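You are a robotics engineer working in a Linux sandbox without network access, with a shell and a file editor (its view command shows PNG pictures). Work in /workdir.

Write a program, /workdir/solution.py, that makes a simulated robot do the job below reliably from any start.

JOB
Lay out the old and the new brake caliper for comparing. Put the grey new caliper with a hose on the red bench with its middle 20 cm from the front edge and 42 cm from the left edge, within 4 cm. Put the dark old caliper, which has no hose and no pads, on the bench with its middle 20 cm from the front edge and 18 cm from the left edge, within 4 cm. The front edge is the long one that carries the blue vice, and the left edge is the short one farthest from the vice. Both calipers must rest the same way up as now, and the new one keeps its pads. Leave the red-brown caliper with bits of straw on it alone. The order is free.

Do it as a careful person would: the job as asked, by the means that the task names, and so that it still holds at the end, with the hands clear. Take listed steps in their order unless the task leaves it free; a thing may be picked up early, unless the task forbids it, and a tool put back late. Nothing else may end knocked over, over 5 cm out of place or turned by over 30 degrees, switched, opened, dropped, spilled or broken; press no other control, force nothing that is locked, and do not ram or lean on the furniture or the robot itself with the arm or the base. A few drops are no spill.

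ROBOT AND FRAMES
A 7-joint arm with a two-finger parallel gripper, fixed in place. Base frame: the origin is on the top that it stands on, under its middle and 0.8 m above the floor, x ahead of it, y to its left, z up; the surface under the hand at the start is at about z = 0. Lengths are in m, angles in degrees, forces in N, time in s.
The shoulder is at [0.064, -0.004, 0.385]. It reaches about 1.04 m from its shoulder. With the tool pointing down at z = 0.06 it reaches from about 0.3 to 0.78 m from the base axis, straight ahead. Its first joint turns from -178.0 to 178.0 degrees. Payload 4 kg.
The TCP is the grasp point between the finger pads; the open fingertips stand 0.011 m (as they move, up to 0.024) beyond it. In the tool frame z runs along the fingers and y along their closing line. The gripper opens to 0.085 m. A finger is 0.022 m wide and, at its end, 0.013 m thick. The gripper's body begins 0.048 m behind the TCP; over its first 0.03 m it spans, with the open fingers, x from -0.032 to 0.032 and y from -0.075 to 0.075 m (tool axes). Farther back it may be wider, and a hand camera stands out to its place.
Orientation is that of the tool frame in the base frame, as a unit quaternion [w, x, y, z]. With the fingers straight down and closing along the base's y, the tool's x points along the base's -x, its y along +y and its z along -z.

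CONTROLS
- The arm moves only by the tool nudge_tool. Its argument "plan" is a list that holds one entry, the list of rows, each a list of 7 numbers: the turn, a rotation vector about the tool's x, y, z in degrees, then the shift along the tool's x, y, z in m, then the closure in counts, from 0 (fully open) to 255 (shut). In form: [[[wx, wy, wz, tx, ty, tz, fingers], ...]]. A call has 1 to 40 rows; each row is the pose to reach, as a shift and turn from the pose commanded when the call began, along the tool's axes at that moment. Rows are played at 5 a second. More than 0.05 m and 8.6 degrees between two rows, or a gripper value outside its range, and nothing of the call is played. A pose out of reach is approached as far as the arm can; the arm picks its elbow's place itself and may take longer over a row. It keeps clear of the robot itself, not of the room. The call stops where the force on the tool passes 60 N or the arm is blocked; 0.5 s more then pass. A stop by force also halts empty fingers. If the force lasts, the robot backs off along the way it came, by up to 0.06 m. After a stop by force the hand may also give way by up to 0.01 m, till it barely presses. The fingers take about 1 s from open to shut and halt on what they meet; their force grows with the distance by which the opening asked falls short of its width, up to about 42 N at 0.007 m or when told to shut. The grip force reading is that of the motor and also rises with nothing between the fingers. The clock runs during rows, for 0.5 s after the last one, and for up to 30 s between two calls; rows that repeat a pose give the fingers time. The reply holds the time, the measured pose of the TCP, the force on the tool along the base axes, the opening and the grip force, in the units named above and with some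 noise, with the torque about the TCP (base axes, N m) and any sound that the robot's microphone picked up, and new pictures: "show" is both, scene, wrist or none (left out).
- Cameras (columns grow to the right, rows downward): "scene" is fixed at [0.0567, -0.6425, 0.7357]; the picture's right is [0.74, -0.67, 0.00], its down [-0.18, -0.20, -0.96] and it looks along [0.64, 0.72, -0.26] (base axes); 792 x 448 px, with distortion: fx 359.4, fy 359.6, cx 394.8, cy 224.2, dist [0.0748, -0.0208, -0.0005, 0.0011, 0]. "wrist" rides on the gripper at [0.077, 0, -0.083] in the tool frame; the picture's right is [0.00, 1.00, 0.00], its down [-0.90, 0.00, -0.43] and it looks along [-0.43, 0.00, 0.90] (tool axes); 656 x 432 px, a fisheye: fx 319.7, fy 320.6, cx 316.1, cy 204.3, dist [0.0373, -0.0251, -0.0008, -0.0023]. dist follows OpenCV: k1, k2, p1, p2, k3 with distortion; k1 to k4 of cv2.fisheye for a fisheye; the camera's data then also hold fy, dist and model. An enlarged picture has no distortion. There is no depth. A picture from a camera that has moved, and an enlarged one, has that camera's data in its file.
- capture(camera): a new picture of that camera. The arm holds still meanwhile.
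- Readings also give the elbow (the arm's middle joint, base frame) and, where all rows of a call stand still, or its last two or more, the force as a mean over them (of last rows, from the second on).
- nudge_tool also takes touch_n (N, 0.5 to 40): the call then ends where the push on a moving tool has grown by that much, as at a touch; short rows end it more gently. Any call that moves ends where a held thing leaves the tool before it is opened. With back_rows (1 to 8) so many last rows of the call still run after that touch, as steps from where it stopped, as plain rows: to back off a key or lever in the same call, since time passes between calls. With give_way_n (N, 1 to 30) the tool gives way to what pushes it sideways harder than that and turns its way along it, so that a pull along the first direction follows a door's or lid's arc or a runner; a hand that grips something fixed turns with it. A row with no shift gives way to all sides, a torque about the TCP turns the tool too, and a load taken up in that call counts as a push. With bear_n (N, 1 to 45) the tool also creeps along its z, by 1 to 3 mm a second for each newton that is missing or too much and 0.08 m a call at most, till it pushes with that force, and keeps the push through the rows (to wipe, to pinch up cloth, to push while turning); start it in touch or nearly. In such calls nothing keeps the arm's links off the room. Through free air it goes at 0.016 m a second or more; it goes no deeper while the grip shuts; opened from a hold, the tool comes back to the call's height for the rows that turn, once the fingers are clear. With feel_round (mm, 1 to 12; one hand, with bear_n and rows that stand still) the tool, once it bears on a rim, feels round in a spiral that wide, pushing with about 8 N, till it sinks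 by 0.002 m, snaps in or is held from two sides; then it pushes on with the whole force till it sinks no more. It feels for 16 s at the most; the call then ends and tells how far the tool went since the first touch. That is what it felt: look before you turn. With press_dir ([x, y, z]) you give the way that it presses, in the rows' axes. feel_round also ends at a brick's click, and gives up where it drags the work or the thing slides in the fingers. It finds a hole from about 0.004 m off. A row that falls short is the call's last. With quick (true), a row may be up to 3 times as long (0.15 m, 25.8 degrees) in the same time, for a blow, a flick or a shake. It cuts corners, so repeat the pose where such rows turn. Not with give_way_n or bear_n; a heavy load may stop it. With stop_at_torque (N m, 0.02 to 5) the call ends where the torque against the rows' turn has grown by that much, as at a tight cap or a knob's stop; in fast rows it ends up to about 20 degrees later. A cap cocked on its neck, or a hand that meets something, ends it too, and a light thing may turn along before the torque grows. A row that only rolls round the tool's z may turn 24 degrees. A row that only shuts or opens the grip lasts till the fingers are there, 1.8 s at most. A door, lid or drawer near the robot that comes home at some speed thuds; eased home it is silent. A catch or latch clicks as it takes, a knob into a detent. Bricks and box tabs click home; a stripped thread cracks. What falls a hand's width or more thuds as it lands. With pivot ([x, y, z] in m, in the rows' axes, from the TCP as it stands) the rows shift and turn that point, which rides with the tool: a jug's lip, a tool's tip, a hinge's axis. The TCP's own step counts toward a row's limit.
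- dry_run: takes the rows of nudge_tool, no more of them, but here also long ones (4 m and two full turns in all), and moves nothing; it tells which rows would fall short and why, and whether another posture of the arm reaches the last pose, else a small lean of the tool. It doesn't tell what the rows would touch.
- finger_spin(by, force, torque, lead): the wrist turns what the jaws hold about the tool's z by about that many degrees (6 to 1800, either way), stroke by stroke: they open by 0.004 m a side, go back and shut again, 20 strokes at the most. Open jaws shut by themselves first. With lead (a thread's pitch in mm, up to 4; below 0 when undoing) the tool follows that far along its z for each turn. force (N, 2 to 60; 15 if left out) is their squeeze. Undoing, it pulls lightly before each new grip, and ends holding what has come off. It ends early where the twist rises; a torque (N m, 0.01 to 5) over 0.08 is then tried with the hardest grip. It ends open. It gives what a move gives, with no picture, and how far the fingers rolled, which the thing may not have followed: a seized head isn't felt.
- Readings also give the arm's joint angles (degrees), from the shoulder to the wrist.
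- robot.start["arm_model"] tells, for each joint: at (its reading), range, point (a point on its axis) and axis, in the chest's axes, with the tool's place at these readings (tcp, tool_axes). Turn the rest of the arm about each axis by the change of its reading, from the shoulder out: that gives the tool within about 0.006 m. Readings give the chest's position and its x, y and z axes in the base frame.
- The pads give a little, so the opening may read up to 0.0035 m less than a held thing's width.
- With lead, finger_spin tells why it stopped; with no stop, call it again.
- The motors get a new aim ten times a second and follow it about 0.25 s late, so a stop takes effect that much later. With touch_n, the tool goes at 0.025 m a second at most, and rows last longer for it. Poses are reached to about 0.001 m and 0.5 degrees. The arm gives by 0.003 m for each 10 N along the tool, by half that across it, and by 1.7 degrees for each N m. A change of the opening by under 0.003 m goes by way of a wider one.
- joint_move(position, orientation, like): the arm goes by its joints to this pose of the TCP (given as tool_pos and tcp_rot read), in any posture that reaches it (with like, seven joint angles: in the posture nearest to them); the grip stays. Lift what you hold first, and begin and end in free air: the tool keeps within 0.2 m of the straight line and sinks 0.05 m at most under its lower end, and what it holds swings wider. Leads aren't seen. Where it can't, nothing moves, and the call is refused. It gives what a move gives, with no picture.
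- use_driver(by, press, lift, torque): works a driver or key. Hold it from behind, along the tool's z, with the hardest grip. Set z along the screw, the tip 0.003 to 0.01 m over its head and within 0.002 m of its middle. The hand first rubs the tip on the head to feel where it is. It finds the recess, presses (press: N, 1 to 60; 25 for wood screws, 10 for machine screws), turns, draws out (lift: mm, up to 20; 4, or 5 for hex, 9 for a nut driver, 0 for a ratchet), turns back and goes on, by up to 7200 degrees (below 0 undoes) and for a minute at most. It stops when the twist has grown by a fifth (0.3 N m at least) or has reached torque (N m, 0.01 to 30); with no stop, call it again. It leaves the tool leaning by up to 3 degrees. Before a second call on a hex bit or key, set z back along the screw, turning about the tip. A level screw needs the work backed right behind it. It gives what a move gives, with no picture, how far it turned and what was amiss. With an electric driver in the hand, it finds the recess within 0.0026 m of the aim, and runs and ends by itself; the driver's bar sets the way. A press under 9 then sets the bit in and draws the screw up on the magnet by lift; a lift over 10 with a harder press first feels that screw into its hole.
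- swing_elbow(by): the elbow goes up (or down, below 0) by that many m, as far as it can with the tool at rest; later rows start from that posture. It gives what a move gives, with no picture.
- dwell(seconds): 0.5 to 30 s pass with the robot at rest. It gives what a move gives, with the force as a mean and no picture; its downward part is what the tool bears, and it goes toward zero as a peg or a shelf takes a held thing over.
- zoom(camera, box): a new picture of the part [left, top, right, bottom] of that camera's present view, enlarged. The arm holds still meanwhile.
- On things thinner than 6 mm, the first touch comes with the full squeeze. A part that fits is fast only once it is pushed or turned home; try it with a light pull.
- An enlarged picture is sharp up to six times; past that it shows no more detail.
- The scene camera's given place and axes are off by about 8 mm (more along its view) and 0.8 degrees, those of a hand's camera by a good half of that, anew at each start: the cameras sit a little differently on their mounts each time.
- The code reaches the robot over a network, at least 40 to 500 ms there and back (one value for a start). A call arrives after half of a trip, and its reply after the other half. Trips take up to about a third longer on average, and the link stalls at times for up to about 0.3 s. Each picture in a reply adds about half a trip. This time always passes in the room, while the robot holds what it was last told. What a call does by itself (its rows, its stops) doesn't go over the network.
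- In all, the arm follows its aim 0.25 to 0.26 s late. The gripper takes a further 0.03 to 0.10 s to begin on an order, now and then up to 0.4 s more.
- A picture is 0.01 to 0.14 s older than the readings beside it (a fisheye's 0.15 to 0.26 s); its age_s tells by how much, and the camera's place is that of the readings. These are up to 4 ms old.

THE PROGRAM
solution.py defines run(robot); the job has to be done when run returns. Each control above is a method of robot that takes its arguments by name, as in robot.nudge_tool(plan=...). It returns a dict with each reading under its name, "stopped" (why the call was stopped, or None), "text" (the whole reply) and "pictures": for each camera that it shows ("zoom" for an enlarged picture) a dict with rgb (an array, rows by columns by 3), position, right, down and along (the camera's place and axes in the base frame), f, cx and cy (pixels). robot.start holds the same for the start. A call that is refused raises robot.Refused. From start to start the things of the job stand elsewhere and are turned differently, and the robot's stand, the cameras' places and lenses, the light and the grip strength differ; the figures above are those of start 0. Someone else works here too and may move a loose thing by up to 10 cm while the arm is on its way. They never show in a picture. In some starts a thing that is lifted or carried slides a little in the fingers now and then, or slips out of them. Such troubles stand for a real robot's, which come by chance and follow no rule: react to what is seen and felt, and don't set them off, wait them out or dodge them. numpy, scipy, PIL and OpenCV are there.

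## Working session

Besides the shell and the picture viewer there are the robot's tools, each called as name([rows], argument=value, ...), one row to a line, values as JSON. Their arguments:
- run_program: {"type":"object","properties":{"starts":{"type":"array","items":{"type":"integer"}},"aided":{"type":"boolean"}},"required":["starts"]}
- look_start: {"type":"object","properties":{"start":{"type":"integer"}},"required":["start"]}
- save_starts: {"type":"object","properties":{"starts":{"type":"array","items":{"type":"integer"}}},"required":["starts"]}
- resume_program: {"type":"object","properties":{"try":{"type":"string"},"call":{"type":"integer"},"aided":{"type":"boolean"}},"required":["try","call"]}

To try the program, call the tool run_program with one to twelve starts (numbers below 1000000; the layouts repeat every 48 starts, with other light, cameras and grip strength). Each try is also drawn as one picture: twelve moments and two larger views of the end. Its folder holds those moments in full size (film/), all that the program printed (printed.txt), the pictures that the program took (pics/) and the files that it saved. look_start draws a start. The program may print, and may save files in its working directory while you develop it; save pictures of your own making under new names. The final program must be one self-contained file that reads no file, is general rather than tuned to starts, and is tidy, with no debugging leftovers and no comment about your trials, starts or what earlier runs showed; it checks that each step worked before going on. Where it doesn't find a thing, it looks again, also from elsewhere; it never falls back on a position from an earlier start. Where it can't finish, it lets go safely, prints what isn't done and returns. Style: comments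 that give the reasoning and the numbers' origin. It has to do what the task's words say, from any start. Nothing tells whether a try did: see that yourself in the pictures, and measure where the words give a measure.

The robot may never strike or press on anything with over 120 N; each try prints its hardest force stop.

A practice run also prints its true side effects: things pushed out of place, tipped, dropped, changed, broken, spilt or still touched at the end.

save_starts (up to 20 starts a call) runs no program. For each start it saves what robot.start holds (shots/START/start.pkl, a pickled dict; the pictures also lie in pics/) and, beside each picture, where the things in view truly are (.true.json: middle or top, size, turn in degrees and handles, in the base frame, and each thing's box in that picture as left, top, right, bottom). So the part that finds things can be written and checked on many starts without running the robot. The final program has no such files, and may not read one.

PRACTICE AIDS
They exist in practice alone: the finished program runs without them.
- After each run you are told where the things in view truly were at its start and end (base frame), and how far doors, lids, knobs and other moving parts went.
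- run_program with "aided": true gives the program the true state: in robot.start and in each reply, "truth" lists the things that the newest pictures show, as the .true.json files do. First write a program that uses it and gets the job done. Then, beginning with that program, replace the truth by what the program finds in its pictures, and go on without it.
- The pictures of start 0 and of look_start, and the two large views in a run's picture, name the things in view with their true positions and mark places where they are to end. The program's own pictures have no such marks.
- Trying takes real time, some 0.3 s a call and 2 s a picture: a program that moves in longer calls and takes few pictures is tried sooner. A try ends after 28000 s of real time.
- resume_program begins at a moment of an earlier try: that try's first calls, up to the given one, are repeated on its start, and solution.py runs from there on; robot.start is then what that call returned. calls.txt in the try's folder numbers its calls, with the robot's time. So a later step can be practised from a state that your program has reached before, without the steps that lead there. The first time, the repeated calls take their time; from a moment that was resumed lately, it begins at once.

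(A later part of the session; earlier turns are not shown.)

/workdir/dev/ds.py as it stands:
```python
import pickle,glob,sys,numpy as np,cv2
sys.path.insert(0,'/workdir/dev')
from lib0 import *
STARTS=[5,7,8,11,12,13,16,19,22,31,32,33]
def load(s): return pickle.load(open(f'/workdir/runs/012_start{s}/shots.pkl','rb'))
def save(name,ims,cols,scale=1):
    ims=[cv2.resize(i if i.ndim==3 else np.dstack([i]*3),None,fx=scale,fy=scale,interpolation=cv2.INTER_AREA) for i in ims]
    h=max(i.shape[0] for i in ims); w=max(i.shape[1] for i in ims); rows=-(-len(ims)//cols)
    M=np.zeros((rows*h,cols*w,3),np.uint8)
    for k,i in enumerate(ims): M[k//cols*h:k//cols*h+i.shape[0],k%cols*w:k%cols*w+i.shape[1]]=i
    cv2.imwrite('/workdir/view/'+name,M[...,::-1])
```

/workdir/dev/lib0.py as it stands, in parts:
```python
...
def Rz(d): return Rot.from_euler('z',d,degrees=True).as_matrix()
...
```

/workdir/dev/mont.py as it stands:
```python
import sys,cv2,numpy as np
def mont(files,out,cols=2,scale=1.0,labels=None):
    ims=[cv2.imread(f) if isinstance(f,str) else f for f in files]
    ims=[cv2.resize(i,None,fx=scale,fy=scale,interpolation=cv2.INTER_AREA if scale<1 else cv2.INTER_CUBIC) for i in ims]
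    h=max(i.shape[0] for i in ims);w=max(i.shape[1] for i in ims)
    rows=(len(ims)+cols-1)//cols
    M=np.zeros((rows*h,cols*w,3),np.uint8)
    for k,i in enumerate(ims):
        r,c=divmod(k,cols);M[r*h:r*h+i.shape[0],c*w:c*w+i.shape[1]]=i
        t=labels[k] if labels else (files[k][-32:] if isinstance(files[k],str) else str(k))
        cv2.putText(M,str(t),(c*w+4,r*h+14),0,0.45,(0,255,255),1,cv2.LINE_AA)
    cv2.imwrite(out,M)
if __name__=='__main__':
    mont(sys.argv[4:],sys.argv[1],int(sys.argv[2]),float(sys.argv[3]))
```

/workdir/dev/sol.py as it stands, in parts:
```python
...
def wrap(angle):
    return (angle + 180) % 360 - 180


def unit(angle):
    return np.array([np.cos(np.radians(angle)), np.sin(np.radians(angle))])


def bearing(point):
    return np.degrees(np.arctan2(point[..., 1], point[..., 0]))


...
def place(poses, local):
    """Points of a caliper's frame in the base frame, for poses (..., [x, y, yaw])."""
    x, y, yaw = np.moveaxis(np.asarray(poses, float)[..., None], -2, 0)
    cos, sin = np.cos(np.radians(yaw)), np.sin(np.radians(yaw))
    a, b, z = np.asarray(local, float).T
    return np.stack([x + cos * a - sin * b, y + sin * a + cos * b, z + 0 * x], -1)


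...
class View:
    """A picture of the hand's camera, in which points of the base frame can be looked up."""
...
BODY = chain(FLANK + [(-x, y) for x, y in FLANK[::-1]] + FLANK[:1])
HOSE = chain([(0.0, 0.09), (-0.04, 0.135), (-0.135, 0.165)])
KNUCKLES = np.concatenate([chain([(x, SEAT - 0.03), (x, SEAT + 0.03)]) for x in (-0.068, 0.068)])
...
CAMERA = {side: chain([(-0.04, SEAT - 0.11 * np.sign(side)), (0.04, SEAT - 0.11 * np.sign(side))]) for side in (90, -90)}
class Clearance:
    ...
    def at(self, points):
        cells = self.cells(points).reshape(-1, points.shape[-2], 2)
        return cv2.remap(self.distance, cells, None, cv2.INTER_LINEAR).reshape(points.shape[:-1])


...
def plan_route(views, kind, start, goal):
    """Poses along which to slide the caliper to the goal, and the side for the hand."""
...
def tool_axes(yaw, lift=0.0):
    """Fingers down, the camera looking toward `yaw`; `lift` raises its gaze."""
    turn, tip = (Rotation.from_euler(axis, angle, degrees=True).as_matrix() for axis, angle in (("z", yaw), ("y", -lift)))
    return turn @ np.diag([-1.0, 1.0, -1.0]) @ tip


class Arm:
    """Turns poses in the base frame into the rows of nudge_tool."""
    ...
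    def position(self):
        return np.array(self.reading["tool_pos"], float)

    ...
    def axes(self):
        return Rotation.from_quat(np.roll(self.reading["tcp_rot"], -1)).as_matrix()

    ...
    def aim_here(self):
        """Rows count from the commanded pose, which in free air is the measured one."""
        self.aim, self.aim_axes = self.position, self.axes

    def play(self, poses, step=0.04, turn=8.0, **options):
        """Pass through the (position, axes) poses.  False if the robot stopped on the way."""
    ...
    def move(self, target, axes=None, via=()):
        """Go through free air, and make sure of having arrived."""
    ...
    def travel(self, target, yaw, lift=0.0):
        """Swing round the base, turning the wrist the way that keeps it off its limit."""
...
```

View /workdir/view/a.png

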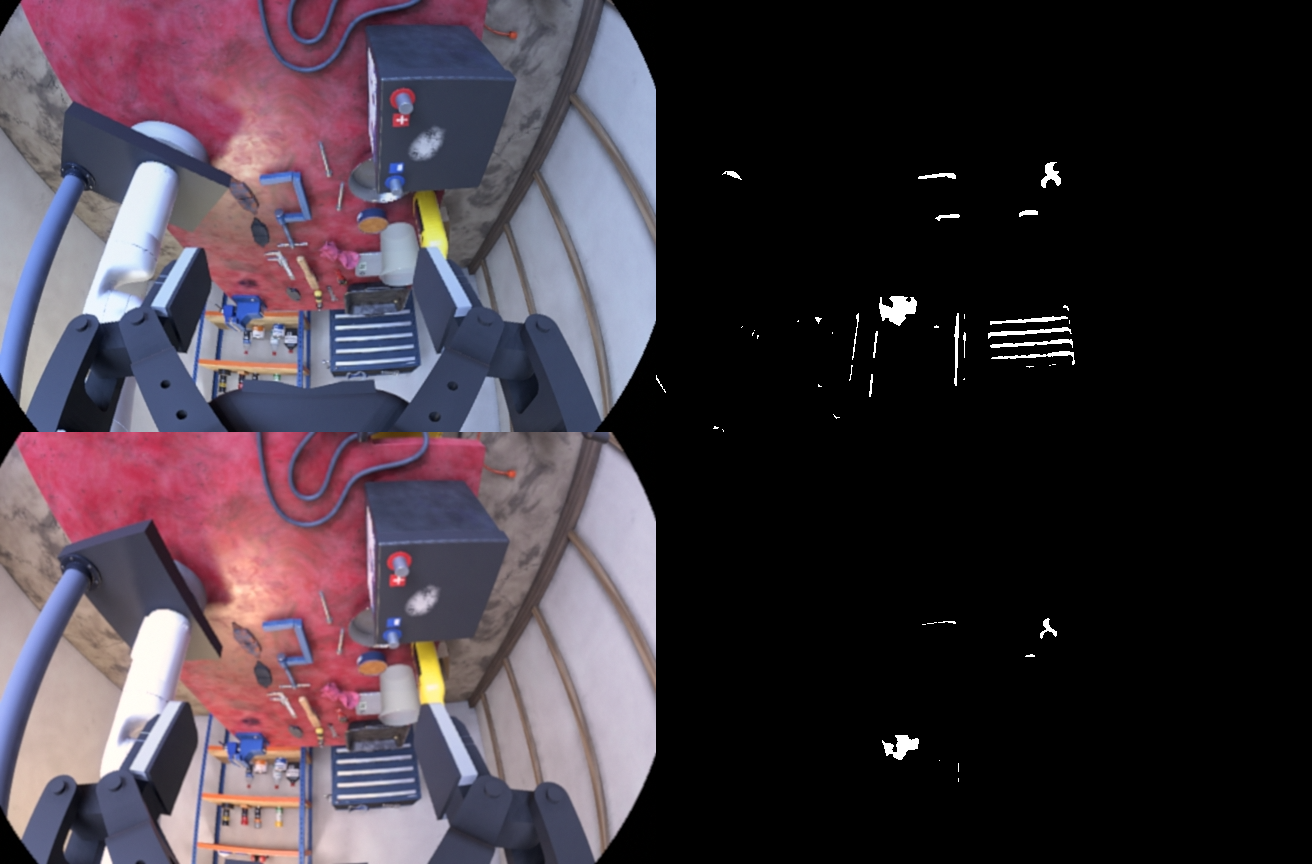

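```bash
cd /workdir && ls runs/013_start5/film; sed -n 68,100p runs/013_start5/calls.txt | tr '\n' ';'; python3 dev/mont.py view/a.png 2 1 $(ls runs/013_start5/film/* | sed -n '4p;5p;6p;12p'); python3 - <<'E'
import sys; sys.path.insert(0,'dev')
from ds import *
K=pickle.load(open('runs/013_start5/keep.pkl','rb'))
for k in K[1:5]: print(k['kind'],np.round(k['route'][::max(1,len(k['route'])//6)],3).tolist(),np.round(k['route'][-1],3))
E
```

```text
00_0s.png
01_31s.png
02_67s.png
03_91s.png
04_126s.png
05_167s.png
06_199s.png
07_259s.png
08_324s.png
09_411s.png
10_511s.png
11_620s.png
68 176.9 s nudge_tool;69 179.5 s nudge_tool;70 181.2 s nudge_tool;71 185.4 s nudge_tool;72 186.8 s nudge_tool;73 187.2 s capture;74 192.3 s nudge_tool;75 194.3 s nudge_tool;76 194.7 s capture;77 195.7 s zoom;78 196.6 s zoom;79 198.9 s nudge_tool;80 199.5 s capture;81 204.6 s nudge_tool;82 206.7 s nudge_tool;83 207.1 s capture;84 208.1 s zoom;85 215.8 s nudge_tool;86 218.1 s nudge_tool;87 218.6 s capture;88 220.3 s nudge_tool;89 222.7 s nudge_tool;90 224.8 s nudge_tool;91 228.2 s nudge_tool;92 229.5 s nudge_tool;93 232.5 s nudge_tool;94 233.8 s nudge_tool;95 236.3 s nudge_tool;96 237.6 s nudge_tool;97 239.5 s nudge_tool;98 239.8 s capture;99 245.0 s nudge_tool;100 247.1 s nudge_tool;old [[0.194, 0.544, 168.008], [0.175, 0.531, 167.893], [0.155, 0.519, 167.735], [0.132, 0.513, 167.123], [0.11, 0.507, 166.51], [0.087, 0.508, 166.419], [0.064, 0.513, 166.398]] [5.00000e-02 5.20000e-01 1.66391e+02]
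new [[0.453, 0.485, -110.533], [0.393, 0.457, -101.588], [0.332, 0.43, -93.025], [0.257, 0.406, -93.009], [0.187, 0.371, -93.097], [0.117, 0.334, -93.201], [0.056, 0.285, -93.256]] [ 5.000e-02  2.800e-01 -9.326e+01]
new [[0.14, 0.373, -68.078], [0.124, 0.357, -68.111], [0.109, 0.344, -70.341], [0.1, 0.34, -79.311], [0.09, 0.335, -88.282], [0.077, 0.325, -92.91], [0.065, 0.307, -93.256], [0.054, 0.287, -93.26]] [ 5.0000e-02  2.8000e-01 -9.3262e+01]
new [[0.116, 0.352, -74.118], [0.096, 0.342, -74.416], [0.084, 0.336, -81.661], [0.073, 0.331, -90.035], [0.061, 0.317, -93.102], [0.054, 0.295, -93.125]] [ 5.0000e-02  2.8000e-01 -9.3127e+01]
```

View /workdir/view/a.png

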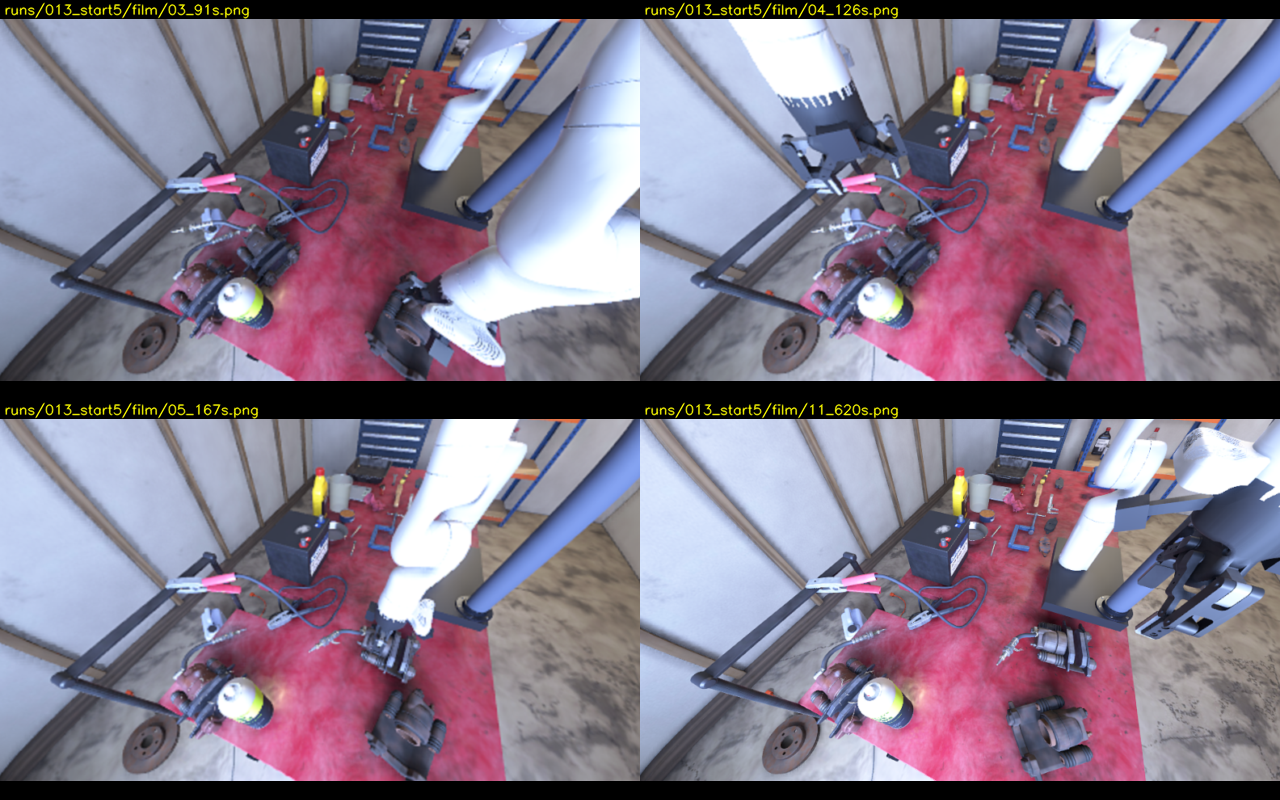

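```bash
cd /workdir && cat > dev/plot.py <<'E'
import sys,time; sys.path.insert(0,'/workdir/dev')
from ds import *
import sol
from sol import *
def frame(K):
    t=K[0]['truth']['grey-brown brake caliper']; rot=round((t['yaw']+110.4)/45)*45
    return rot,np.array([*t['centre'][:2],0])-Rz(rot)@[.4545,.534,0]
def draw(K,k,replan=False):
    rot,o=frame(K); views=[View(*v,k['mount']) for v in k['views']]; made=[]
    real=sol.Clearance
    class C(real):
        def __init__(s,*a): real.__init__(s,*a); made.append(s)
    sol.Clearance=C
    try: route,side=sol.plan_route(views,k['kind'],k['start'],k['goal'])
    finally: sol.Clearance=real
    if not replan: route,side=k['route'],k['side']
    res=.0012; X,Y=np.meshgrid(np.arange(-.12,.75,res),np.arange(.78,.15,-res)); P=np.stack([X,Y,X*0],-1)@Rz(rot).T+o
    px=lambda p:np.int32((((p-o)@Rz(rot))[...,:2]-[-.12,.78])*[1,-1]/res)
    ims=[]
    for c,pts in zip(made,([BODY],[KNUCKLES,CAMERA[side],HOSE])):
        d=c.at(P); im=np.uint8(np.dstack([np.where(d<0,60,np.clip(170+d*3000,0,255))]*3))
        for i,p in enumerate(route):
            if i%8==0 or i==len(route)-1:
                for q,col in zip(pts,((255,0,0),(0,160,0),(0,0,255))):
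                    for a in px(place(p,q)): cv2.circle(im,tuple(map(int,a)),2,col,-1)
        ims.append(im)
    L=np.c_[((np.c_[route[:,:2],route[:,0]*0]-o)@Rz(rot))[:,:2],wrap(route[:,2]-rot)]
    return ims,L,side
if __name__=='__main__':
    K=pickle.load(open(sys.argv[1]+'/keep.pkl','rb')); ims,L,side=draw(K,K[int(sys.argv[2])],len(sys.argv)>3)
    print(side,np.round(L[::8],3).tolist()); save('a.png',ims,2,1)
E
python3 dev/plot.py runs/013_start5 2
cat dev/sol.py > solution.py; cat >> solution.py <<'E'
def run(robot):
    arm=Arm(robot); arm.opening=.056
    def say(t): l=arm.reading; print(t,l['tool_pos'],'aim',arm.aim.round(3),'F',l['ft_force'],'T',l['ft_torque'],l['joint angles'],'yaw %.0f'%arm.yaw,l['stopped'])
    say('start')
    for tgt in ((.075,.283,.066),(.08,.26,.066),(.05,.25,.066),(.2,.2,.066),(.28,0,.066),(.2,-.2,.066),(0,-.28,.066)):
        R=tool_axes(bearing(np.array(tgt))-180+100)
        row=[*Rotation.from_matrix(arm.axes.T@R).as_rotvec(degrees=True).tolist(),*(arm.axes.T@(np.array(tgt)-arm.position)).tolist(),87]
        print(tgt,robot.dry_run(plan=[[row]])['text'][:330])
    d=np.array([-.6,-.8,0]); arm.aim=arm.aim-[0,0,.005]
    for k in range(4):
        arm.play([(arm.aim+d*.02,arm.aim_axes)],step=.008); say(k); print('   ',arm.reading['text'][:200])
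E
sed -n 58,68p runs/013_start5/calls.txt | tr '\n' ';'
```

```text
90 [[0.454, 0.535, -110.533], [0.405, 0.513, -103.377], [0.357, 0.491, -96.221], [0.302, 0.47, -93.019], [0.243, 0.45, -93.014], [0.187, 0.421, -93.097], [0.131, 0.391, -93.18], [0.08, 0.356, -93.24]]
58 151.4 s nudge_tool;59 154.8 s nudge_tool;60 158.9 s nudge_tool;61 162.9 s nudge_tool;62 166.9 s nudge_tool;63 170.9 s nudge_tool;64 172.1 s nudge_tool;65 173.1 s nudge_tool;66 174.2 s nudge_tool;67 175.3 s nudge_tool;68 176.9 s nudge_tool;
```

View /workdir/view/a.png

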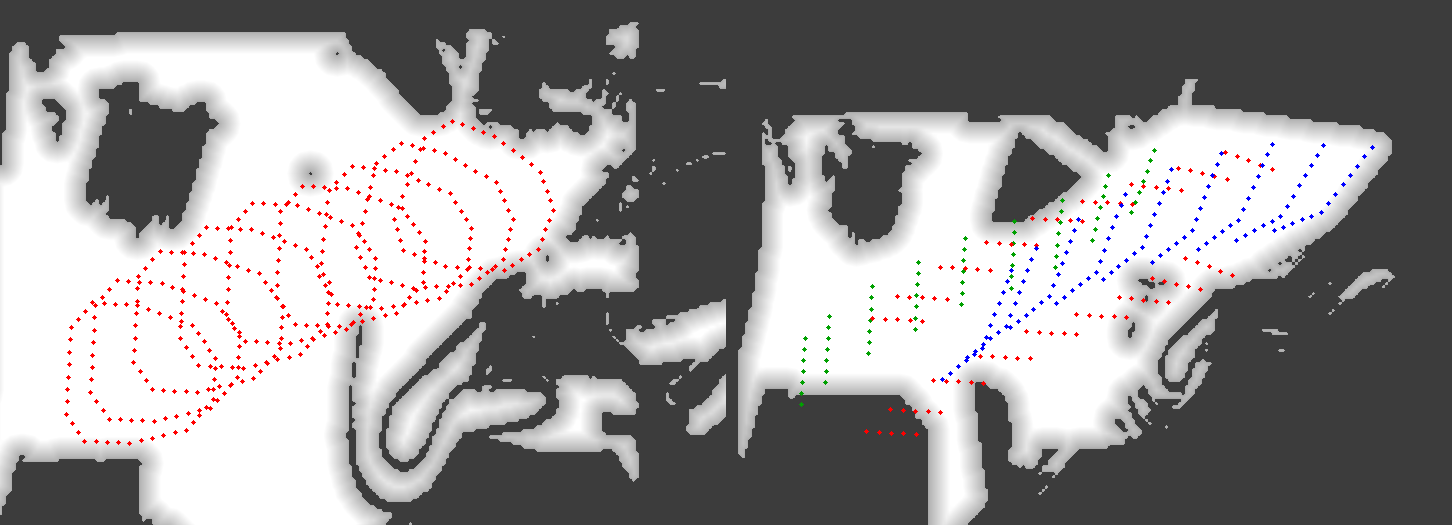

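resume_program(try="013_start5", call=90)

```text
start 5: the program ran to its end; ended at 230 s after 11 calls; force stops 0; side effects: new right is still touched; picture: runs/014_start5/film.png
truly, at the start (base frame, m): grey-brown brake caliper middle [0.454, 0.484, 0.036], turned -110.0 degrees; red workbench top top [0.23, -0.2, 0.0], turned -90.0 degrees; old dirty brake caliper middle [0.194, 0.542, 0.036], turned 168.0 degrees; spray button middle [0.391, 0.623, 0.214], slid to -0.0 (shut 0.0, open 0.003); old dirty brake caliper piston middle [0.194, 0.543, 0.037], slid to 0.0084 (shut 0.0, open 0.016); brake cleaner can middle [0.391, 0.623, 0.103], turned -160.0 degrees; old dirty brake caliper bleed screw middle [0.158, 0.477, 0.039], turned to 0.0 degrees (shut 0.0, open 90.0); clean new outer brake pad middle [0.392, 0.507, 0.041], turned -110.0 degrees; clean new inner brake pad middle [0.436, 0.491, 0.041], turned -110.0 degrees; red charger clamp middle [0.593, 0.452, 0.235], turned 25.0 degrees; red clamp lever middle [0.59, 0.451, 0.208], turned to 5.7 degrees (shut 0.0, open 24.0); hose fitting middle [0.522, 0.456, 0.061], turned to 0.0 degrees (shut 0.0, open 10.0); brake hose middle [0.531, 0.464, 0.071], turned to 0.1 degrees (shut 0.0, open 50.0); brake hose middle [0.542, 0.47, 0.08], turned to -0.0 degrees (shut 0.0, open 50.0); brake hose middle [0.555, 0.473, 0.088], turned to 0.1 degrees (shut 0.0, open 50.0); black charger clamp middle [0.447, 0.346, 0.012], turned 56.0 degrees
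truly, at the end (base frame, m): grey-brown brake caliper middle [0.071, 0.291, 0.036], turned -83.0 degrees; red workbench top top [0.23, -0.2, 0.0], turned -90.0 degrees; old dirty brake caliper middle [0.051, 0.522, 0.036], turned 165.0 degrees; hose fitting middle [0.143, 0.298, 0.061], turned to 0.0 degrees (shut 0.0, open 10.0); brake hose middle [0.148, 0.309, 0.071], turned to 0.6 degrees (shut 0.0, open 50.0); brake hose middle [0.154, 0.319, 0.08], turned to 0.1 degrees (shut 0.0, open 50.0); grey-brown brake caliper bleed screw middle [0.139, 0.322, 0.039], turned to 0.0 degrees (shut 0.0, open 90.0); clean new inner brake pad middle [0.052, 0.289, 0.041], turned -83.0 degrees; brake hose middle [0.164, 0.329, 0.088], turned to 0.5 degrees (shut 0.0, open 50.0); brake hose middle [0.175, 0.338, 0.095], turned to -0.1 degrees (shut 0.0, open 50.0); clean new outer brake pad middle [0.005, 0.282, 0.041], turned -83.0 degrees; brake hose middle [0.185, 0.348, 0.101], turned to 0.5 degrees (shut 0.0, open 50.0); brake hose middle [0.203, 0.392, 0.111], turned to -0.1 degrees (shut 0.0, open 50.0); old dirty brake caliper bleed screw middle [0.011, 0.459, 0.039], turned to 0.0 degrees (shut 0.0, open 90.0); old dirty brake caliper left sleeve middle [0.092, 0.485, 0.035], slid to 0.0 (shut 0.0, open 0.058); old dirty brake caliper piston middle [0.052, 0.522, 0.037], slid to 0.0084 (shut 0.0, open 0.016)
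truly, parts that move: spray button slides from 0 (shut) to 3 (open) mm: -0 at the start, -0 to -0 on the way, -0 at the end; old dirty brake caliper piston slides from 0 (shut) to 16 (open) mm: 8.4 at the start, 8.4 to 8.4 on the way, 8.4 at the end; old dirty brake caliper bleed screw turns from 0 (shut) to 90 (open) degrees: 0 at the start, 0 to 0 on the way, 0 at the end; red clamp lever turns from 0 (shut) to 24 (open) degrees: 5.7 at the start, 5.7 to 5.7 on the way, 5.7 at the end; hose fitting turns from 0 (shut) to 10 (open) degrees: 0 at the start, 0 to 0 on the way, 0 at the end; brake hose turns from 0 (shut) to 50 (open) degrees: 0.1 at the start, 0.1 to 0.3 on the way, 0.3 at the end; brake hose turns from 0 (shut) to 50 (open) degrees: -0 at the start, -0.1 to -0 on the way, -0.1 at the end; brake hose turns from 0 (shut) to 50 (open) degrees: 0.1 at the start, 0.1 to 0.1 on the way, 0.1 at the end
is in reach
(0.08, 0.26, 0.066) would fall short: row 1 (row 1: the arm would meet the robot's body; short by 0.028 m and 8.0 degrees; no clear posture reaches the last pose from here; it does with the tool turned by [-30.0, 4.0, 0.0] degrees about the base axes)
(0.05, 0.25, 0.066) would fall short: row 1 (row 1: the arm would meet the robot's body; short by 0.046 m and 7.0 degrees; no clear posture reaches the last pose from here)
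(0.2, 0.2, 0.066) every row is in reach
(0.28, 0, 0.066) would fall short: row 1 (row 1: joint 4 at its end (1 is at the shoulder); short by 0.191 m and 53.0 degrees; no clear posture reaches the last pose from here; it does with the tool turned by [-3.0, 15.0, 1.0] degrees about the base axes)
(0.2, -0.2, 0.066) would fall short: row 1 (row 1: joint 4 at its end (1 is at the shoulder); short by 0.427 m and 115.0 degrees; another posture of the arm reaches the last pose)
(0, -0.28, 0.066) would fall short: row 1 (row 1: joint 4 at its end (1 is at the shoulder); short by 0.534 m and 145.0 degrees; another posture of the arm reaches the last pose)
0 [0.1371, 0.3229, 0.0821] aim [0.133 0.318 0.08 ] F [12.4, -5.1, 21.1] T [-0.51, -0.51, 0.25] [74.2, 41.4, -5.2, 129.5, 32.5, 9.9, 89.1] yaw 19 None
    time: 224.6
tool_pos: [0.1371, 0.3229, 0.0821]
tcp_rot: [0.018, -0.168, 0.986, 0.001]
ft_force: [12.4, -5.1, 21.1]
ft_torque: [-0.51, -0.51, 0.25]
width: 0.0599
gripper_force: 8.8
joint angles: [74.2,
1 [0.12, 0.3138, 0.078] aim [0.121 0.302 0.08 ] F [4.9, 5.5, 10.5] T [0.13, -0.12, -0.2] [78.7, 41.4, -1.2, 133.6, 32.3, 2.8, 86.9] yaw 19 None
    time: 226.7
tool_pos: [0.12, 0.3138, 0.078]
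tcp_rot: [0.014, -0.163, 0.986, 0.019]
ft_force: [4.9, 5.5, 10.5]
ft_torque: [0.13, -0.12, -0.2]
width: 0.0594
gripper_force: 7.7
joint angles: [78.7, 41.4,
2 [0.109, 0.3008, 0.0781] aim [0.109 0.286 0.08 ] F [5.5, 9.0, 10.6] T [0.28, -0.05, -0.32] [82.6, 41.2, 2.0, 136.8, 31.7, -1.3, 85.7] yaw 19 None
    time: 228.2
tool_pos: [0.109, 0.3008, 0.0781]
tcp_rot: [0.014, -0.161, 0.987, 0.024]
ft_force: [5.5, 9.0, 10.6]
ft_torque: [0.28, -0.05, -0.32]
width: 0.0586
gripper_force: 5.5
joint angles: [82.6, 41
3 [0.1031, 0.2936, 0.0781] aim [0.097 0.27  0.08 ] F [7.4, 9.8, 9.9] T [0.28, -0.07, -0.34] [84.6, 41.1, 3.4, 138.4, 31.1, -3.0, 85.2] yaw 18 None
    time: 229.5
tool_pos: [0.1031, 0.2936, 0.0781]
tcp_rot: [0.014, -0.16, 0.987, 0.024]
ft_force: [7.4, 9.8, 9.9]
ft_torque: [0.28, -0.07, -0.34]
width: 0.0586
gripper_force: 5.8
joint angles: [84.6, 41.
```

```bash
cd /workdir && head -4 runs/014_start5/printed.txt | cut -c1-330; cat runs/014_start5/calls.txt | tail -14 | tr '\n' ';'; python3 -c "
import pickle,numpy as np
d=pickle.load(open('shots/5/start.pkl','rb')); 
for j in d['arm_model']['joints'] if 'joints' in d['arm_model'] else [d['arm_model']]: print(j)
print({k:v for k,v in d['arm_model'].items() if k!='joints'})
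" | cut -c1-900
```

```text
start [0.1447, 0.3341, 0.0853] aim [0.145 0.334 0.085] F [1.8, -11.8, 30.3] T [-1.15, -0.32, 0.0] [69.7, 42.1, -10.1, 125.2, 31.3, 16.3, 91.5] yaw 19 None
(0.075, 0.283, 0.066) every row is in reach
(0.08, 0.26, 0.066) would fall short: row 1 (row 1: the arm would meet the robot's body; short by 0.028 m and 8.0 degrees; no clear posture reaches the last pose from here; it does with the tool turned by [-30.0, 4.0, 0.0] degrees about the base axes)
(0.05, 0.25, 0.066) would fall short: row 1 (row 1: the arm would meet the robot's body; short by 0.046 m and 7.0 degrees; no clear posture reaches the last pose from here)
88 216.0 s nudge_tool;89 218.2 s nudge_tool;90 220.3 s nudge_tool;91 220.7 s dry_run;92 221.1 s dry_run;93 221.6 s dry_run;94 222.1 s dry_run;95 222.5 s dry_run;96 222.8 s dry_run;97 223.2 s dry_run;98 224.6 s nudge_tool;99 226.7 s nudge_tool;100 228.2 s nudge_tool;101 229.5 s nudge_tool;{'at': [60.46, 34.82, -7.88, 83.28, 5.07, 62.21, 110.67], 'range': [[-175.0, 175.0], [-126.0, 126.0], [-175.0, 175.0], [2.0, 145.0], [-175.0, 175.0], [-117.0, 117.0], [-175.0, 175.0]], 'point': [[0.06, 0.0, -0.1283], [0.0647, -0.0026, 0.0], [0.1294, 0.0987, 0.1727], [0.1828, 0.2057, 0.3459], [0.2421, 0.3808, 0.2494], [0.2751, 0.4686, 0.2001], [0.2749, 0.4687, 0.0326]], 'axis': [[0.0, 0.0, 1.0], [-0.87, 0.493, 0.0], [-0.2815, -0.4968, -0.8209], [-0.9173, 0.3904, 0.0783], [-0.3126, -0.8279, 0.4656], [-0.9355, 0.3533, 0.0002], [-0.0001, -0.0006, 1.0]], 'slides': [False, False, False, False, False, False, False], 'tcp': [0.2749, 0.4688, -0.1094], 'tool_axes': [[-1.0, 0.0004, -0.0001], [0.0004, 1.0, 0.0006], [0.0001, 0.0006, -1.0]]}
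{'at': [60.46, 34.82, -7.88, 83.28, 5.07, 62.21, 110.67], 'range': [[-175.0, 175.0], [-126.0, 126.0], [-175.0, 175.0], [2.0, 145.0], [-175.0, 175.0], [-117.0, 117.0], [-175.0, 175.0]], 'point': [[0.06, 0.0, -0.1283], [0.0647, -0.0026, 0.0], [0.1294, 0.0987, 0.1727], [0.1828, 0.2057, 0.3459], [0.2421, 0.3808, 0.2494], [0.2751, 0.4686, 0.2001], [0.2749, 0.4687, 0.0326]], 'axis': [[0.0, 0.0, 1.0], [-0.87, 0.493, 0.0], [-0.2815, -0.4968, -0.8209], [-0.9173, 0.3904, 0.0783], [-0.3126, -0.8279, 0.4656], [-0.9355, 0.3533, 0.0002], [-0.0001, -0.0006, 1.0]], 'slides': [False, False, False, False, False, False, False], 'tcp': [0.2749, 0.4688, -0.1094], 'tool_axes': [[-1.0, 0.0004, -0.0001], [0.0004, 1.0, 0.0006], [0.0001, 0.0006, -1.0]]}
```

```bash
cd /workdir && python3 - <<'E'
import json,glob,numpy as np,sys
sys.path.insert(0,'dev')
from lib0 import *
import collections
V=collections.defaultdict(list)
for s in range(40):
    T={}
    for c in('scene','wrist'):
        j=json.load(open(f'shots/{s}/pics/000_{c}.true.json'))
        for t in (j if isinstance(j,list) else j['things']): T[t['name']]=t
    n=T.get('grey-brown brake caliper')
    if not n: V['?'].append(s); continue
    rot=round((n['yaw']+110.4)/45)*45; o=np.array(n['centre'])*[1,1,0]-Rz(rot)@[.4545,.534,0]
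    g=o+Rz(rot)@[.05,.33,0]
    V[(int(wrap(rot)),*(np.round(o[:2]/.01)*.01+0).round(2).tolist(),round(float(np.hypot(g[0]-.06,g[1])),2))].append(s)
for k,v in V.items(): print(k,v)
E
cat dev/sol.py > solution.py; cat >> solution.py <<'E'
def run(robot):
    arm=Arm(robot); T={t['name']:t for t in robot.start['truth']}
    rot,o={5:(0,(0,-.05)),33:(-45,(-.071,0))}[5 if arm.position[1]>0 else 33]
    B=lambda x,y,z:np.array([*(o+x*unit(rot)+y*unit(rot+90)),z])
    def say(t):
        l=arm.reading; e=Rotation.from_matrix(arm.aim_axes.T@arm.axes).as_rotvec(degrees=True)
        print(t,'t',l['time'],np.round((arm.position-arm.aim)*1e3).tolist(),np.round(e,1).tolist(),np.round(l['joint angles']).astype(int).tolist(),l['stopped'],[x[:170] for x in l['text'].split('\n') if 'short' in x or 'row' in x])
    arm.move([*arm.position[:2],.4])
    for swing in (0,1):
        arm.travel(B(.2,.42,.33),rot-140); arm.travel(B(.2,.42,.33),rot-20); arm.opening=.06
        if swing: say('pre'); arm.reading=robot.swing_elbow(by=.2); say('swing')
        arm.move(B(.2,.42,.09)); say('low')
        for x,y,yaw in ((.15,.39,-10),(.11,.37,20),(.073,.353,45),(.07,.335,45),(.08,.32,-20)):
            arm.play([(B(x,y,.066),tool_axes(rot+yaw))],step=.008,turn=2); say((x,y))
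        arm.aim_here(); arm.move(B(.1,.4,.33))
    print(list(arm.reading))
E
```

```text
(-45, 0.0, 0.0, 0.29) [0]
(0, 0.0, 0.0, 0.33) [1, 2, 3, 4, 7, 9, 10, 11, 13, 14, 15, 17, 18, 19, 20, 21, 23, 25, 26, 27, 29, 30, 31, 34, 35, 36, 38, 39]
(0, 0.0, -0.05, 0.28) [5, 6, 24, 28, 37]
(-135, -0.04, 0.04, 0.25) [8, 22]
(-45, -0.04, -0.04, 0.24) [12, 16]
(-135, 0.0, 0.0, 0.3) [32]
(-45, -0.07, 0.0, 0.24) [33]
```

run_program(starts=[5,33], aided=true)

```text
start 5: the program ran to its end; ended at 66 s after 23 calls; force stops 0; side effects: none; picture: runs/015_start5/film.png
truly, at the start (base frame, m): grey-brown brake caliper middle [0.454, 0.484, 0.036], turned -110.0 degrees; red workbench top top [0.23, -0.2, 0.0], turned -90.0 degrees; old dirty brake caliper middle [0.194, 0.542, 0.036], turned 168.0 degrees; spray button middle [0.391, 0.623, 0.214], slid to -0.0 (shut 0.0, open 0.003); old dirty brake caliper piston middle [0.194, 0.543, 0.037], slid to 0.0084 (shut 0.0, open 0.016); brake cleaner can middle [0.391, 0.623, 0.103], turned -160.0 degrees; old dirty brake caliper bleed screw middle [0.158, 0.477, 0.039], turned to 0.0 degrees (shut 0.0, open 90.0); clean new outer brake pad middle [0.392, 0.507, 0.041], turned -110.0 degrees; clean new inner brake pad middle [0.436, 0.491, 0.041], turned -110.0 degrees; red charger clamp middle [0.593, 0.452, 0.235], turned 25.0 degrees; red clamp lever middle [0.59, 0.451, 0.208], turned to 5.7 degrees (shut 0.0, open 24.0); hose fitting middle [0.522, 0.456, 0.061], turned to 0.0 degrees (shut 0.0, open 10.0); brake hose middle [0.531, 0.464, 0.071], turned to 0.1 degrees (shut 0.0, open 50.0); brake hose middle [0.542, 0.47, 0.08], turned to -0.0 degrees (shut 0.0, open 50.0); brake hose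 middle [0.555, 0.473, 0.088], turned to 0.1 degrees (shut 0.0, open 50.0); black charger clamp middle [0.447, 0.346, 0.012], turned 56.0 degrees
truly, at the end (base frame, m): grey-brown brake caliper middle [0.454, 0.484, 0.036], turned -110.0 degrees; red workbench top top [0.23, -0.2, 0.0], turned -90.0 degrees; old dirty brake caliper middle [0.194, 0.542, 0.036], turned 168.0 degrees; old dirty brake caliper bleed screw middle [0.158, 0.477, 0.039], turned to 0.0 degrees (shut 0.0, open 90.0); old dirty brake caliper piston middle [0.194, 0.543, 0.037], slid to 0.0084 (shut 0.0, open 0.016); spray button middle [0.391, 0.623, 0.214], slid to -0.0 (shut 0.0, open 0.003); clean new outer brake pad middle [0.392, 0.507, 0.041], turned -110.0 degrees
truly, parts that move: spray button slides from 0 (shut) to 3 (open) mm: -0 at the start, -0 to -0 on the way, -0 at the end; old dirty brake caliper piston slides from 0 (shut) to 16 (open) mm: 8.4 at the start, 8.4 to 8.4 on the way, 8.4 at the end; old dirty brake caliper bleed screw turns from 0 (shut) to 90 (open) degrees: 0 at the start, 0 to 0 on the way, 0 at the end; red clamp lever turns from 0 (shut) to 24 (open) degrees: 5.7 at the start, 5.7 to 5.7 on the way, 5.7 at the end; hose fitting turns from 0 (shut) to 10 (open) degrees: 0 at the start, 0 to 0 on the way, 0 at the end; brake hose turns from 0 (shut) to 50 (open) degrees: 0.1 at the start, 0.1 to 0.1 on the way, 0.1 at the end; brake hose turns from 0 (shut) to 50 (open) degrees: -0 at the start, -0 to -0 on the way, -0 at the end; brake hose turns from 0 (shut) to 50 (open) degrees: 0.1 at the start, 0.1 to 0.1 on the way, 0.1 at the end
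low t 13.4 [0.0, 0.0, 0.0] [0.0, 0.0, 0.0] [68, 43, -2, 117, 4, 21, 87] None []
(0.15, 0.39) t 15.9 [-1.0, 1.0, -1.0] [-0.0, -0.2, -0.0] [74, 45, -2, 125, 8, 10, 87] None []
(0.11, 0.37) t 19.8 [-1.0, -1.0, -1.0] [-0.0, -0.0, -0.0] [79, 44, -3, 130, 21, 6, 98] None []
(0.073, 0.353) t 23.3 [-3.0, 1.0, -1.0] [0.0, -0.1, 0.2] [86, 44, -2, 134, 32, 3, 106] None []
(0.07, 0.335) t 24.8 [-3.0, -0.0, -1.0] [-0.0, -0.3, 0.3] [89, 44, 1, 138, 32, -2, 105] None []
(0.08, 0.32) t 29.6 [-9.0, 11.0, -0.0] [0.2, 0.3, -43.2] [88, 44, 0, 138, 22, -2, 94] None ["out of reach, approached as far as the arm can: row 2 (row 2: the arm would meet the robot's body; short by 0.001 m and 4.0 degrees)"]
pre t 43.0 [0.0, 0.0, 0.0] [0.0, 0.0, 0.0] [62, 16, -9, 102, 3, 61, 88] None []
swing t 44.2 [0.0, 0.0, 0.0] [0.0, -0.0, 0.1] [62, 16, -9, 102, 3, 61, 88] None ['out of reach, approached as far as the arm can: row 1']
low t 46.6 [0.0, 0.0, 0.0] [0.0, 0.0, 0.0] [66, 43, -5, 117, 9, 21, 82] None []
(0.15, 0.39) t 49.1 [-1.0, 1.0, 1.0] [0.1, -0.1, -0.0] [73, 45, -4, 125, 13, 11, 82] None []
(0.11, 0.37) t 53.0 [-0.0, 3.0, 1.0] [-0.1, -0.0, -0.0] [78, 44, -5, 130, 27, 7, 92] None []
(0.073, 0.353) t 56.4 [-1.0, 4.0, 0.0] [0.0, -0.1, -0.0] [85, 44, -3, 133, 37, 4, 100] None []
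(0.07, 0.335) t 58.0 [-1.0, 3.0, 0.0] [-0.1, -0.1, -0.0] [88, 44, 0, 137, 38, 0, 100] None []
(0.08, 0.32) t 63.1 [-7.0, 12.0, 1.0] [0.1, -0.1, -39.5] [88, 44, 1, 138, 26, -1, 87] None ["out of reach, approached as far as the arm can: row 2 (row 2: the arm would meet the robot's body; short by 0.001 m and 4.0 degrees)"]
['stopped', 'text', 'time', 'tool_pos', 'tcp_rot', 'ft_force', 'ft_torque', 'width', 'gripper_force', 'joint angles', 'elbow', "joints allow a turn about the tool's z of", 'chest position', 'chest axes', 'truth', 'pictures']

start 33: the program crashed; ended at 45 s after 17 calls; force stops 0; side effects: none; picture: runs/015_start33/film.png
truly, at the start (base frame, m): grey-brown brake caliper middle [0.628, 0.056, 0.036], turned -155.0 degrees; old dirty brake caliper middle [0.482, 0.24, 0.036], turned 51.0 degrees; red charger clamp middle [0.704, -0.064, 0.235], turned -20.0 degrees; red clamp lever middle [0.701, -0.063, 0.208], turned to 5.7 degrees (shut 0.0, open 24.0); brake hose middle [0.703, -0.03, 0.095], turned to -0.0 degrees (shut 0.0, open 50.0); brake hose middle [0.692, -0.022, 0.088], turned to 0.1 degrees (shut 0.0, open 50.0); brake hose middle [0.716, -0.036, 0.1], turned to 0.1 degrees (shut 0.0, open 50.0); brake hose middle [0.68, -0.015, 0.08], turned to -0.0 degrees (shut 0.0, open 50.0); brake hose middle [0.668, -0.012, 0.071], turned to 0.1 degrees (shut 0.0, open 50.0); car battery middle [0.403, -0.283, 0.096], turned -135.0 degrees; hose fitting middle [0.656, -0.011, 0.061], turned to 0.0 degrees (shut 0.0, open 10.0); black clamp lever middle [0.529, -0.064, 0.012], turned to -0.0 degrees (shut 0.0, open 24.0); brake hose middle [0.764, -0.041, 0.109], turned to -0.0 degrees (shut 0.0, open 50.0);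 black charger clamp middle [0.526, -0.036, 0.012], turned 11.0 degrees; red clamp lead middle [0.476, -0.074, -0.009]; clean new inner brake pad middle [0.62, 0.074, 0.041], turned -155.0 degrees
truly, at the end (base frame, m): grey-brown brake caliper middle [0.628, 0.056, 0.036], turned -155.0 degrees; red workbench top top [-0.014, -0.269, 0.0], turned -135.0 degrees; old dirty brake caliper middle [0.482, 0.24, 0.036], turned 51.0 degrees; old dirty brake caliper left sleeve middle [0.431, 0.217, 0.035], slid to 0.0 (shut 0.0, open 0.058); old dirty brake caliper piston middle [0.482, 0.239, 0.037], slid to 0.0084 (shut 0.0, open 0.016); old dirty brake caliper bleed screw middle [0.44, 0.302, 0.039], turned to 0.0 degrees (shut 0.0, open 90.0); old dirty brake caliper right sleeve middle [0.493, 0.293, 0.035], slid to 0.0 (shut 0.0, open 0.058); clean new outer brake pad middle [0.6, 0.117, 0.041], turned -155.0 degrees; black charger clamp middle [0.526, -0.036, 0.012], turned 11.0 degrees; clean new inner brake pad middle [0.62, 0.074, 0.041], turned -155.0 degrees; red clamp lead middle [0.476, -0.074, -0.009]; black clamp lever middle [0.529, -0.064, 0.012], turned to -0.0 degrees (shut 0.0, open 24.0); brake cleaner can middle [0.682, 0.199, 0.103], turned 155.0 degrees; black clamp lead middle [0.465, -0.092, -0.089]; spray button middle [0.682, 0.199, 0.214], slid to -0.0 (shut 0.0, open 0.003); brake hose middle [0.668, -0.012, 0.071], turned to 0.1 degrees (shut 0.0, open 50.0)
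truly, parts that move: red clamp lever turns from 0 (shut) to 24 (open) degrees: 5.7 at the start, 5.7 to 5.7 on the way, 5.7 at the end; brake hose turns from 0 (shut) to 50 (open) degrees: -0 at the start, -0 to -0 on the way, -0 at the end; brake hose turns from 0 (shut) to 50 (open) degrees: 0.1 at the start, 0.1 to 0.1 on the way, 0.1 at the end; brake hose turns from 0 (shut) to 50 (open) degrees: 0.1 at the start, 0.1 to 0.1 on the way, 0.1 at the end; brake hose turns from 0 (shut) to 50 (open) degrees: -0 at the start, -0 to -0 on the way, -0 at the end; brake hose turns from 0 (shut) to 50 (open) degrees: 0.1 at the start, 0.1 to 0.1 on the way, 0.1 at the end; hose fitting turns from 0 (shut) to 10 (open) degrees: 0 at the start, 0 to 0 on the way, 0 at the end; black clamp lever turns from 0 (shut) to 24 (open) degrees: -0 at the start, -0 to -0 on the way, -0 at the end
low t 13.6 [0.0, 0.0, 0.0] [0.0, 0.0, 0.0] [25, 40, -3, 126, 9, 13, 79] None []
(0.15, 0.39) t 15.9 [1.0, -1.0, 1.0] [0.0, 0.0, 0.2] [33, 44, -1, 134, 12, 3, 79] None []
(0.11, 0.37) t 19.6 [2.0, -1.0, 1.0] [-0.1, -0.1, 0.1] [42, 43, 2, 139, 24, -2, 90] None []
(0.073, 0.353) t 22.8 [2.0, -1.0, 0.0] [-0.1, -0.1, -0.1] [52, 44, 5, 142, 33, -7, 99] None []
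(0.07, 0.335) t 24.0 [2.0, -0.0, 1.0] [-0.1, -0.1, 0.0] [54, 44, 6, 145, 24, -10, 106] None []
(0.08, 0.32) t 31.1 [5.0, 5.0, 0.0] [0.2, -0.3, -11.9] [2, 93, -86, 145, -85, -90, 160] None ['out of reach, approached as far as the arm can: row 8 (row 8: joint 4 at its end (1 is at the shoulder); short by 0.003 m and 2.0 degrees)']
pre t 41.4 [0.0, 0.0, 0.0] [0.0, 0.0, 0.0] [-13, 76, -126, 110, -118, -117, 175] None ['out of reach, approached as far as the arm can: row 15 (row 15: joint 6, 7 at its end (1 is at the shoulder); short by 0.002 m and 4.0 degrees)']
swing t 42.3 [0.0, 0.0, 0.0] [-0.1, -0.1, 0.1] [-13, 76, -126, 110, -118, -117, 175] None ['out of reach, approached as far as the arm can: row 1']
Traceback (most recent call last):
  File "solution.py", line 763, in run
    arm.move(B(.2,.42,.09)); say('low')
    ~~~~~~~~^^^^^^^^^^^^^^^
  File "solution.py", line 523, in move
    raise Trouble(f"the hand did not get to {pose[0].round(2).tolist()}: {self.reading['stopped']}")
<run_path>.Trouble: the hand did not get to [0.37, 0.16, 0.09]: None
```

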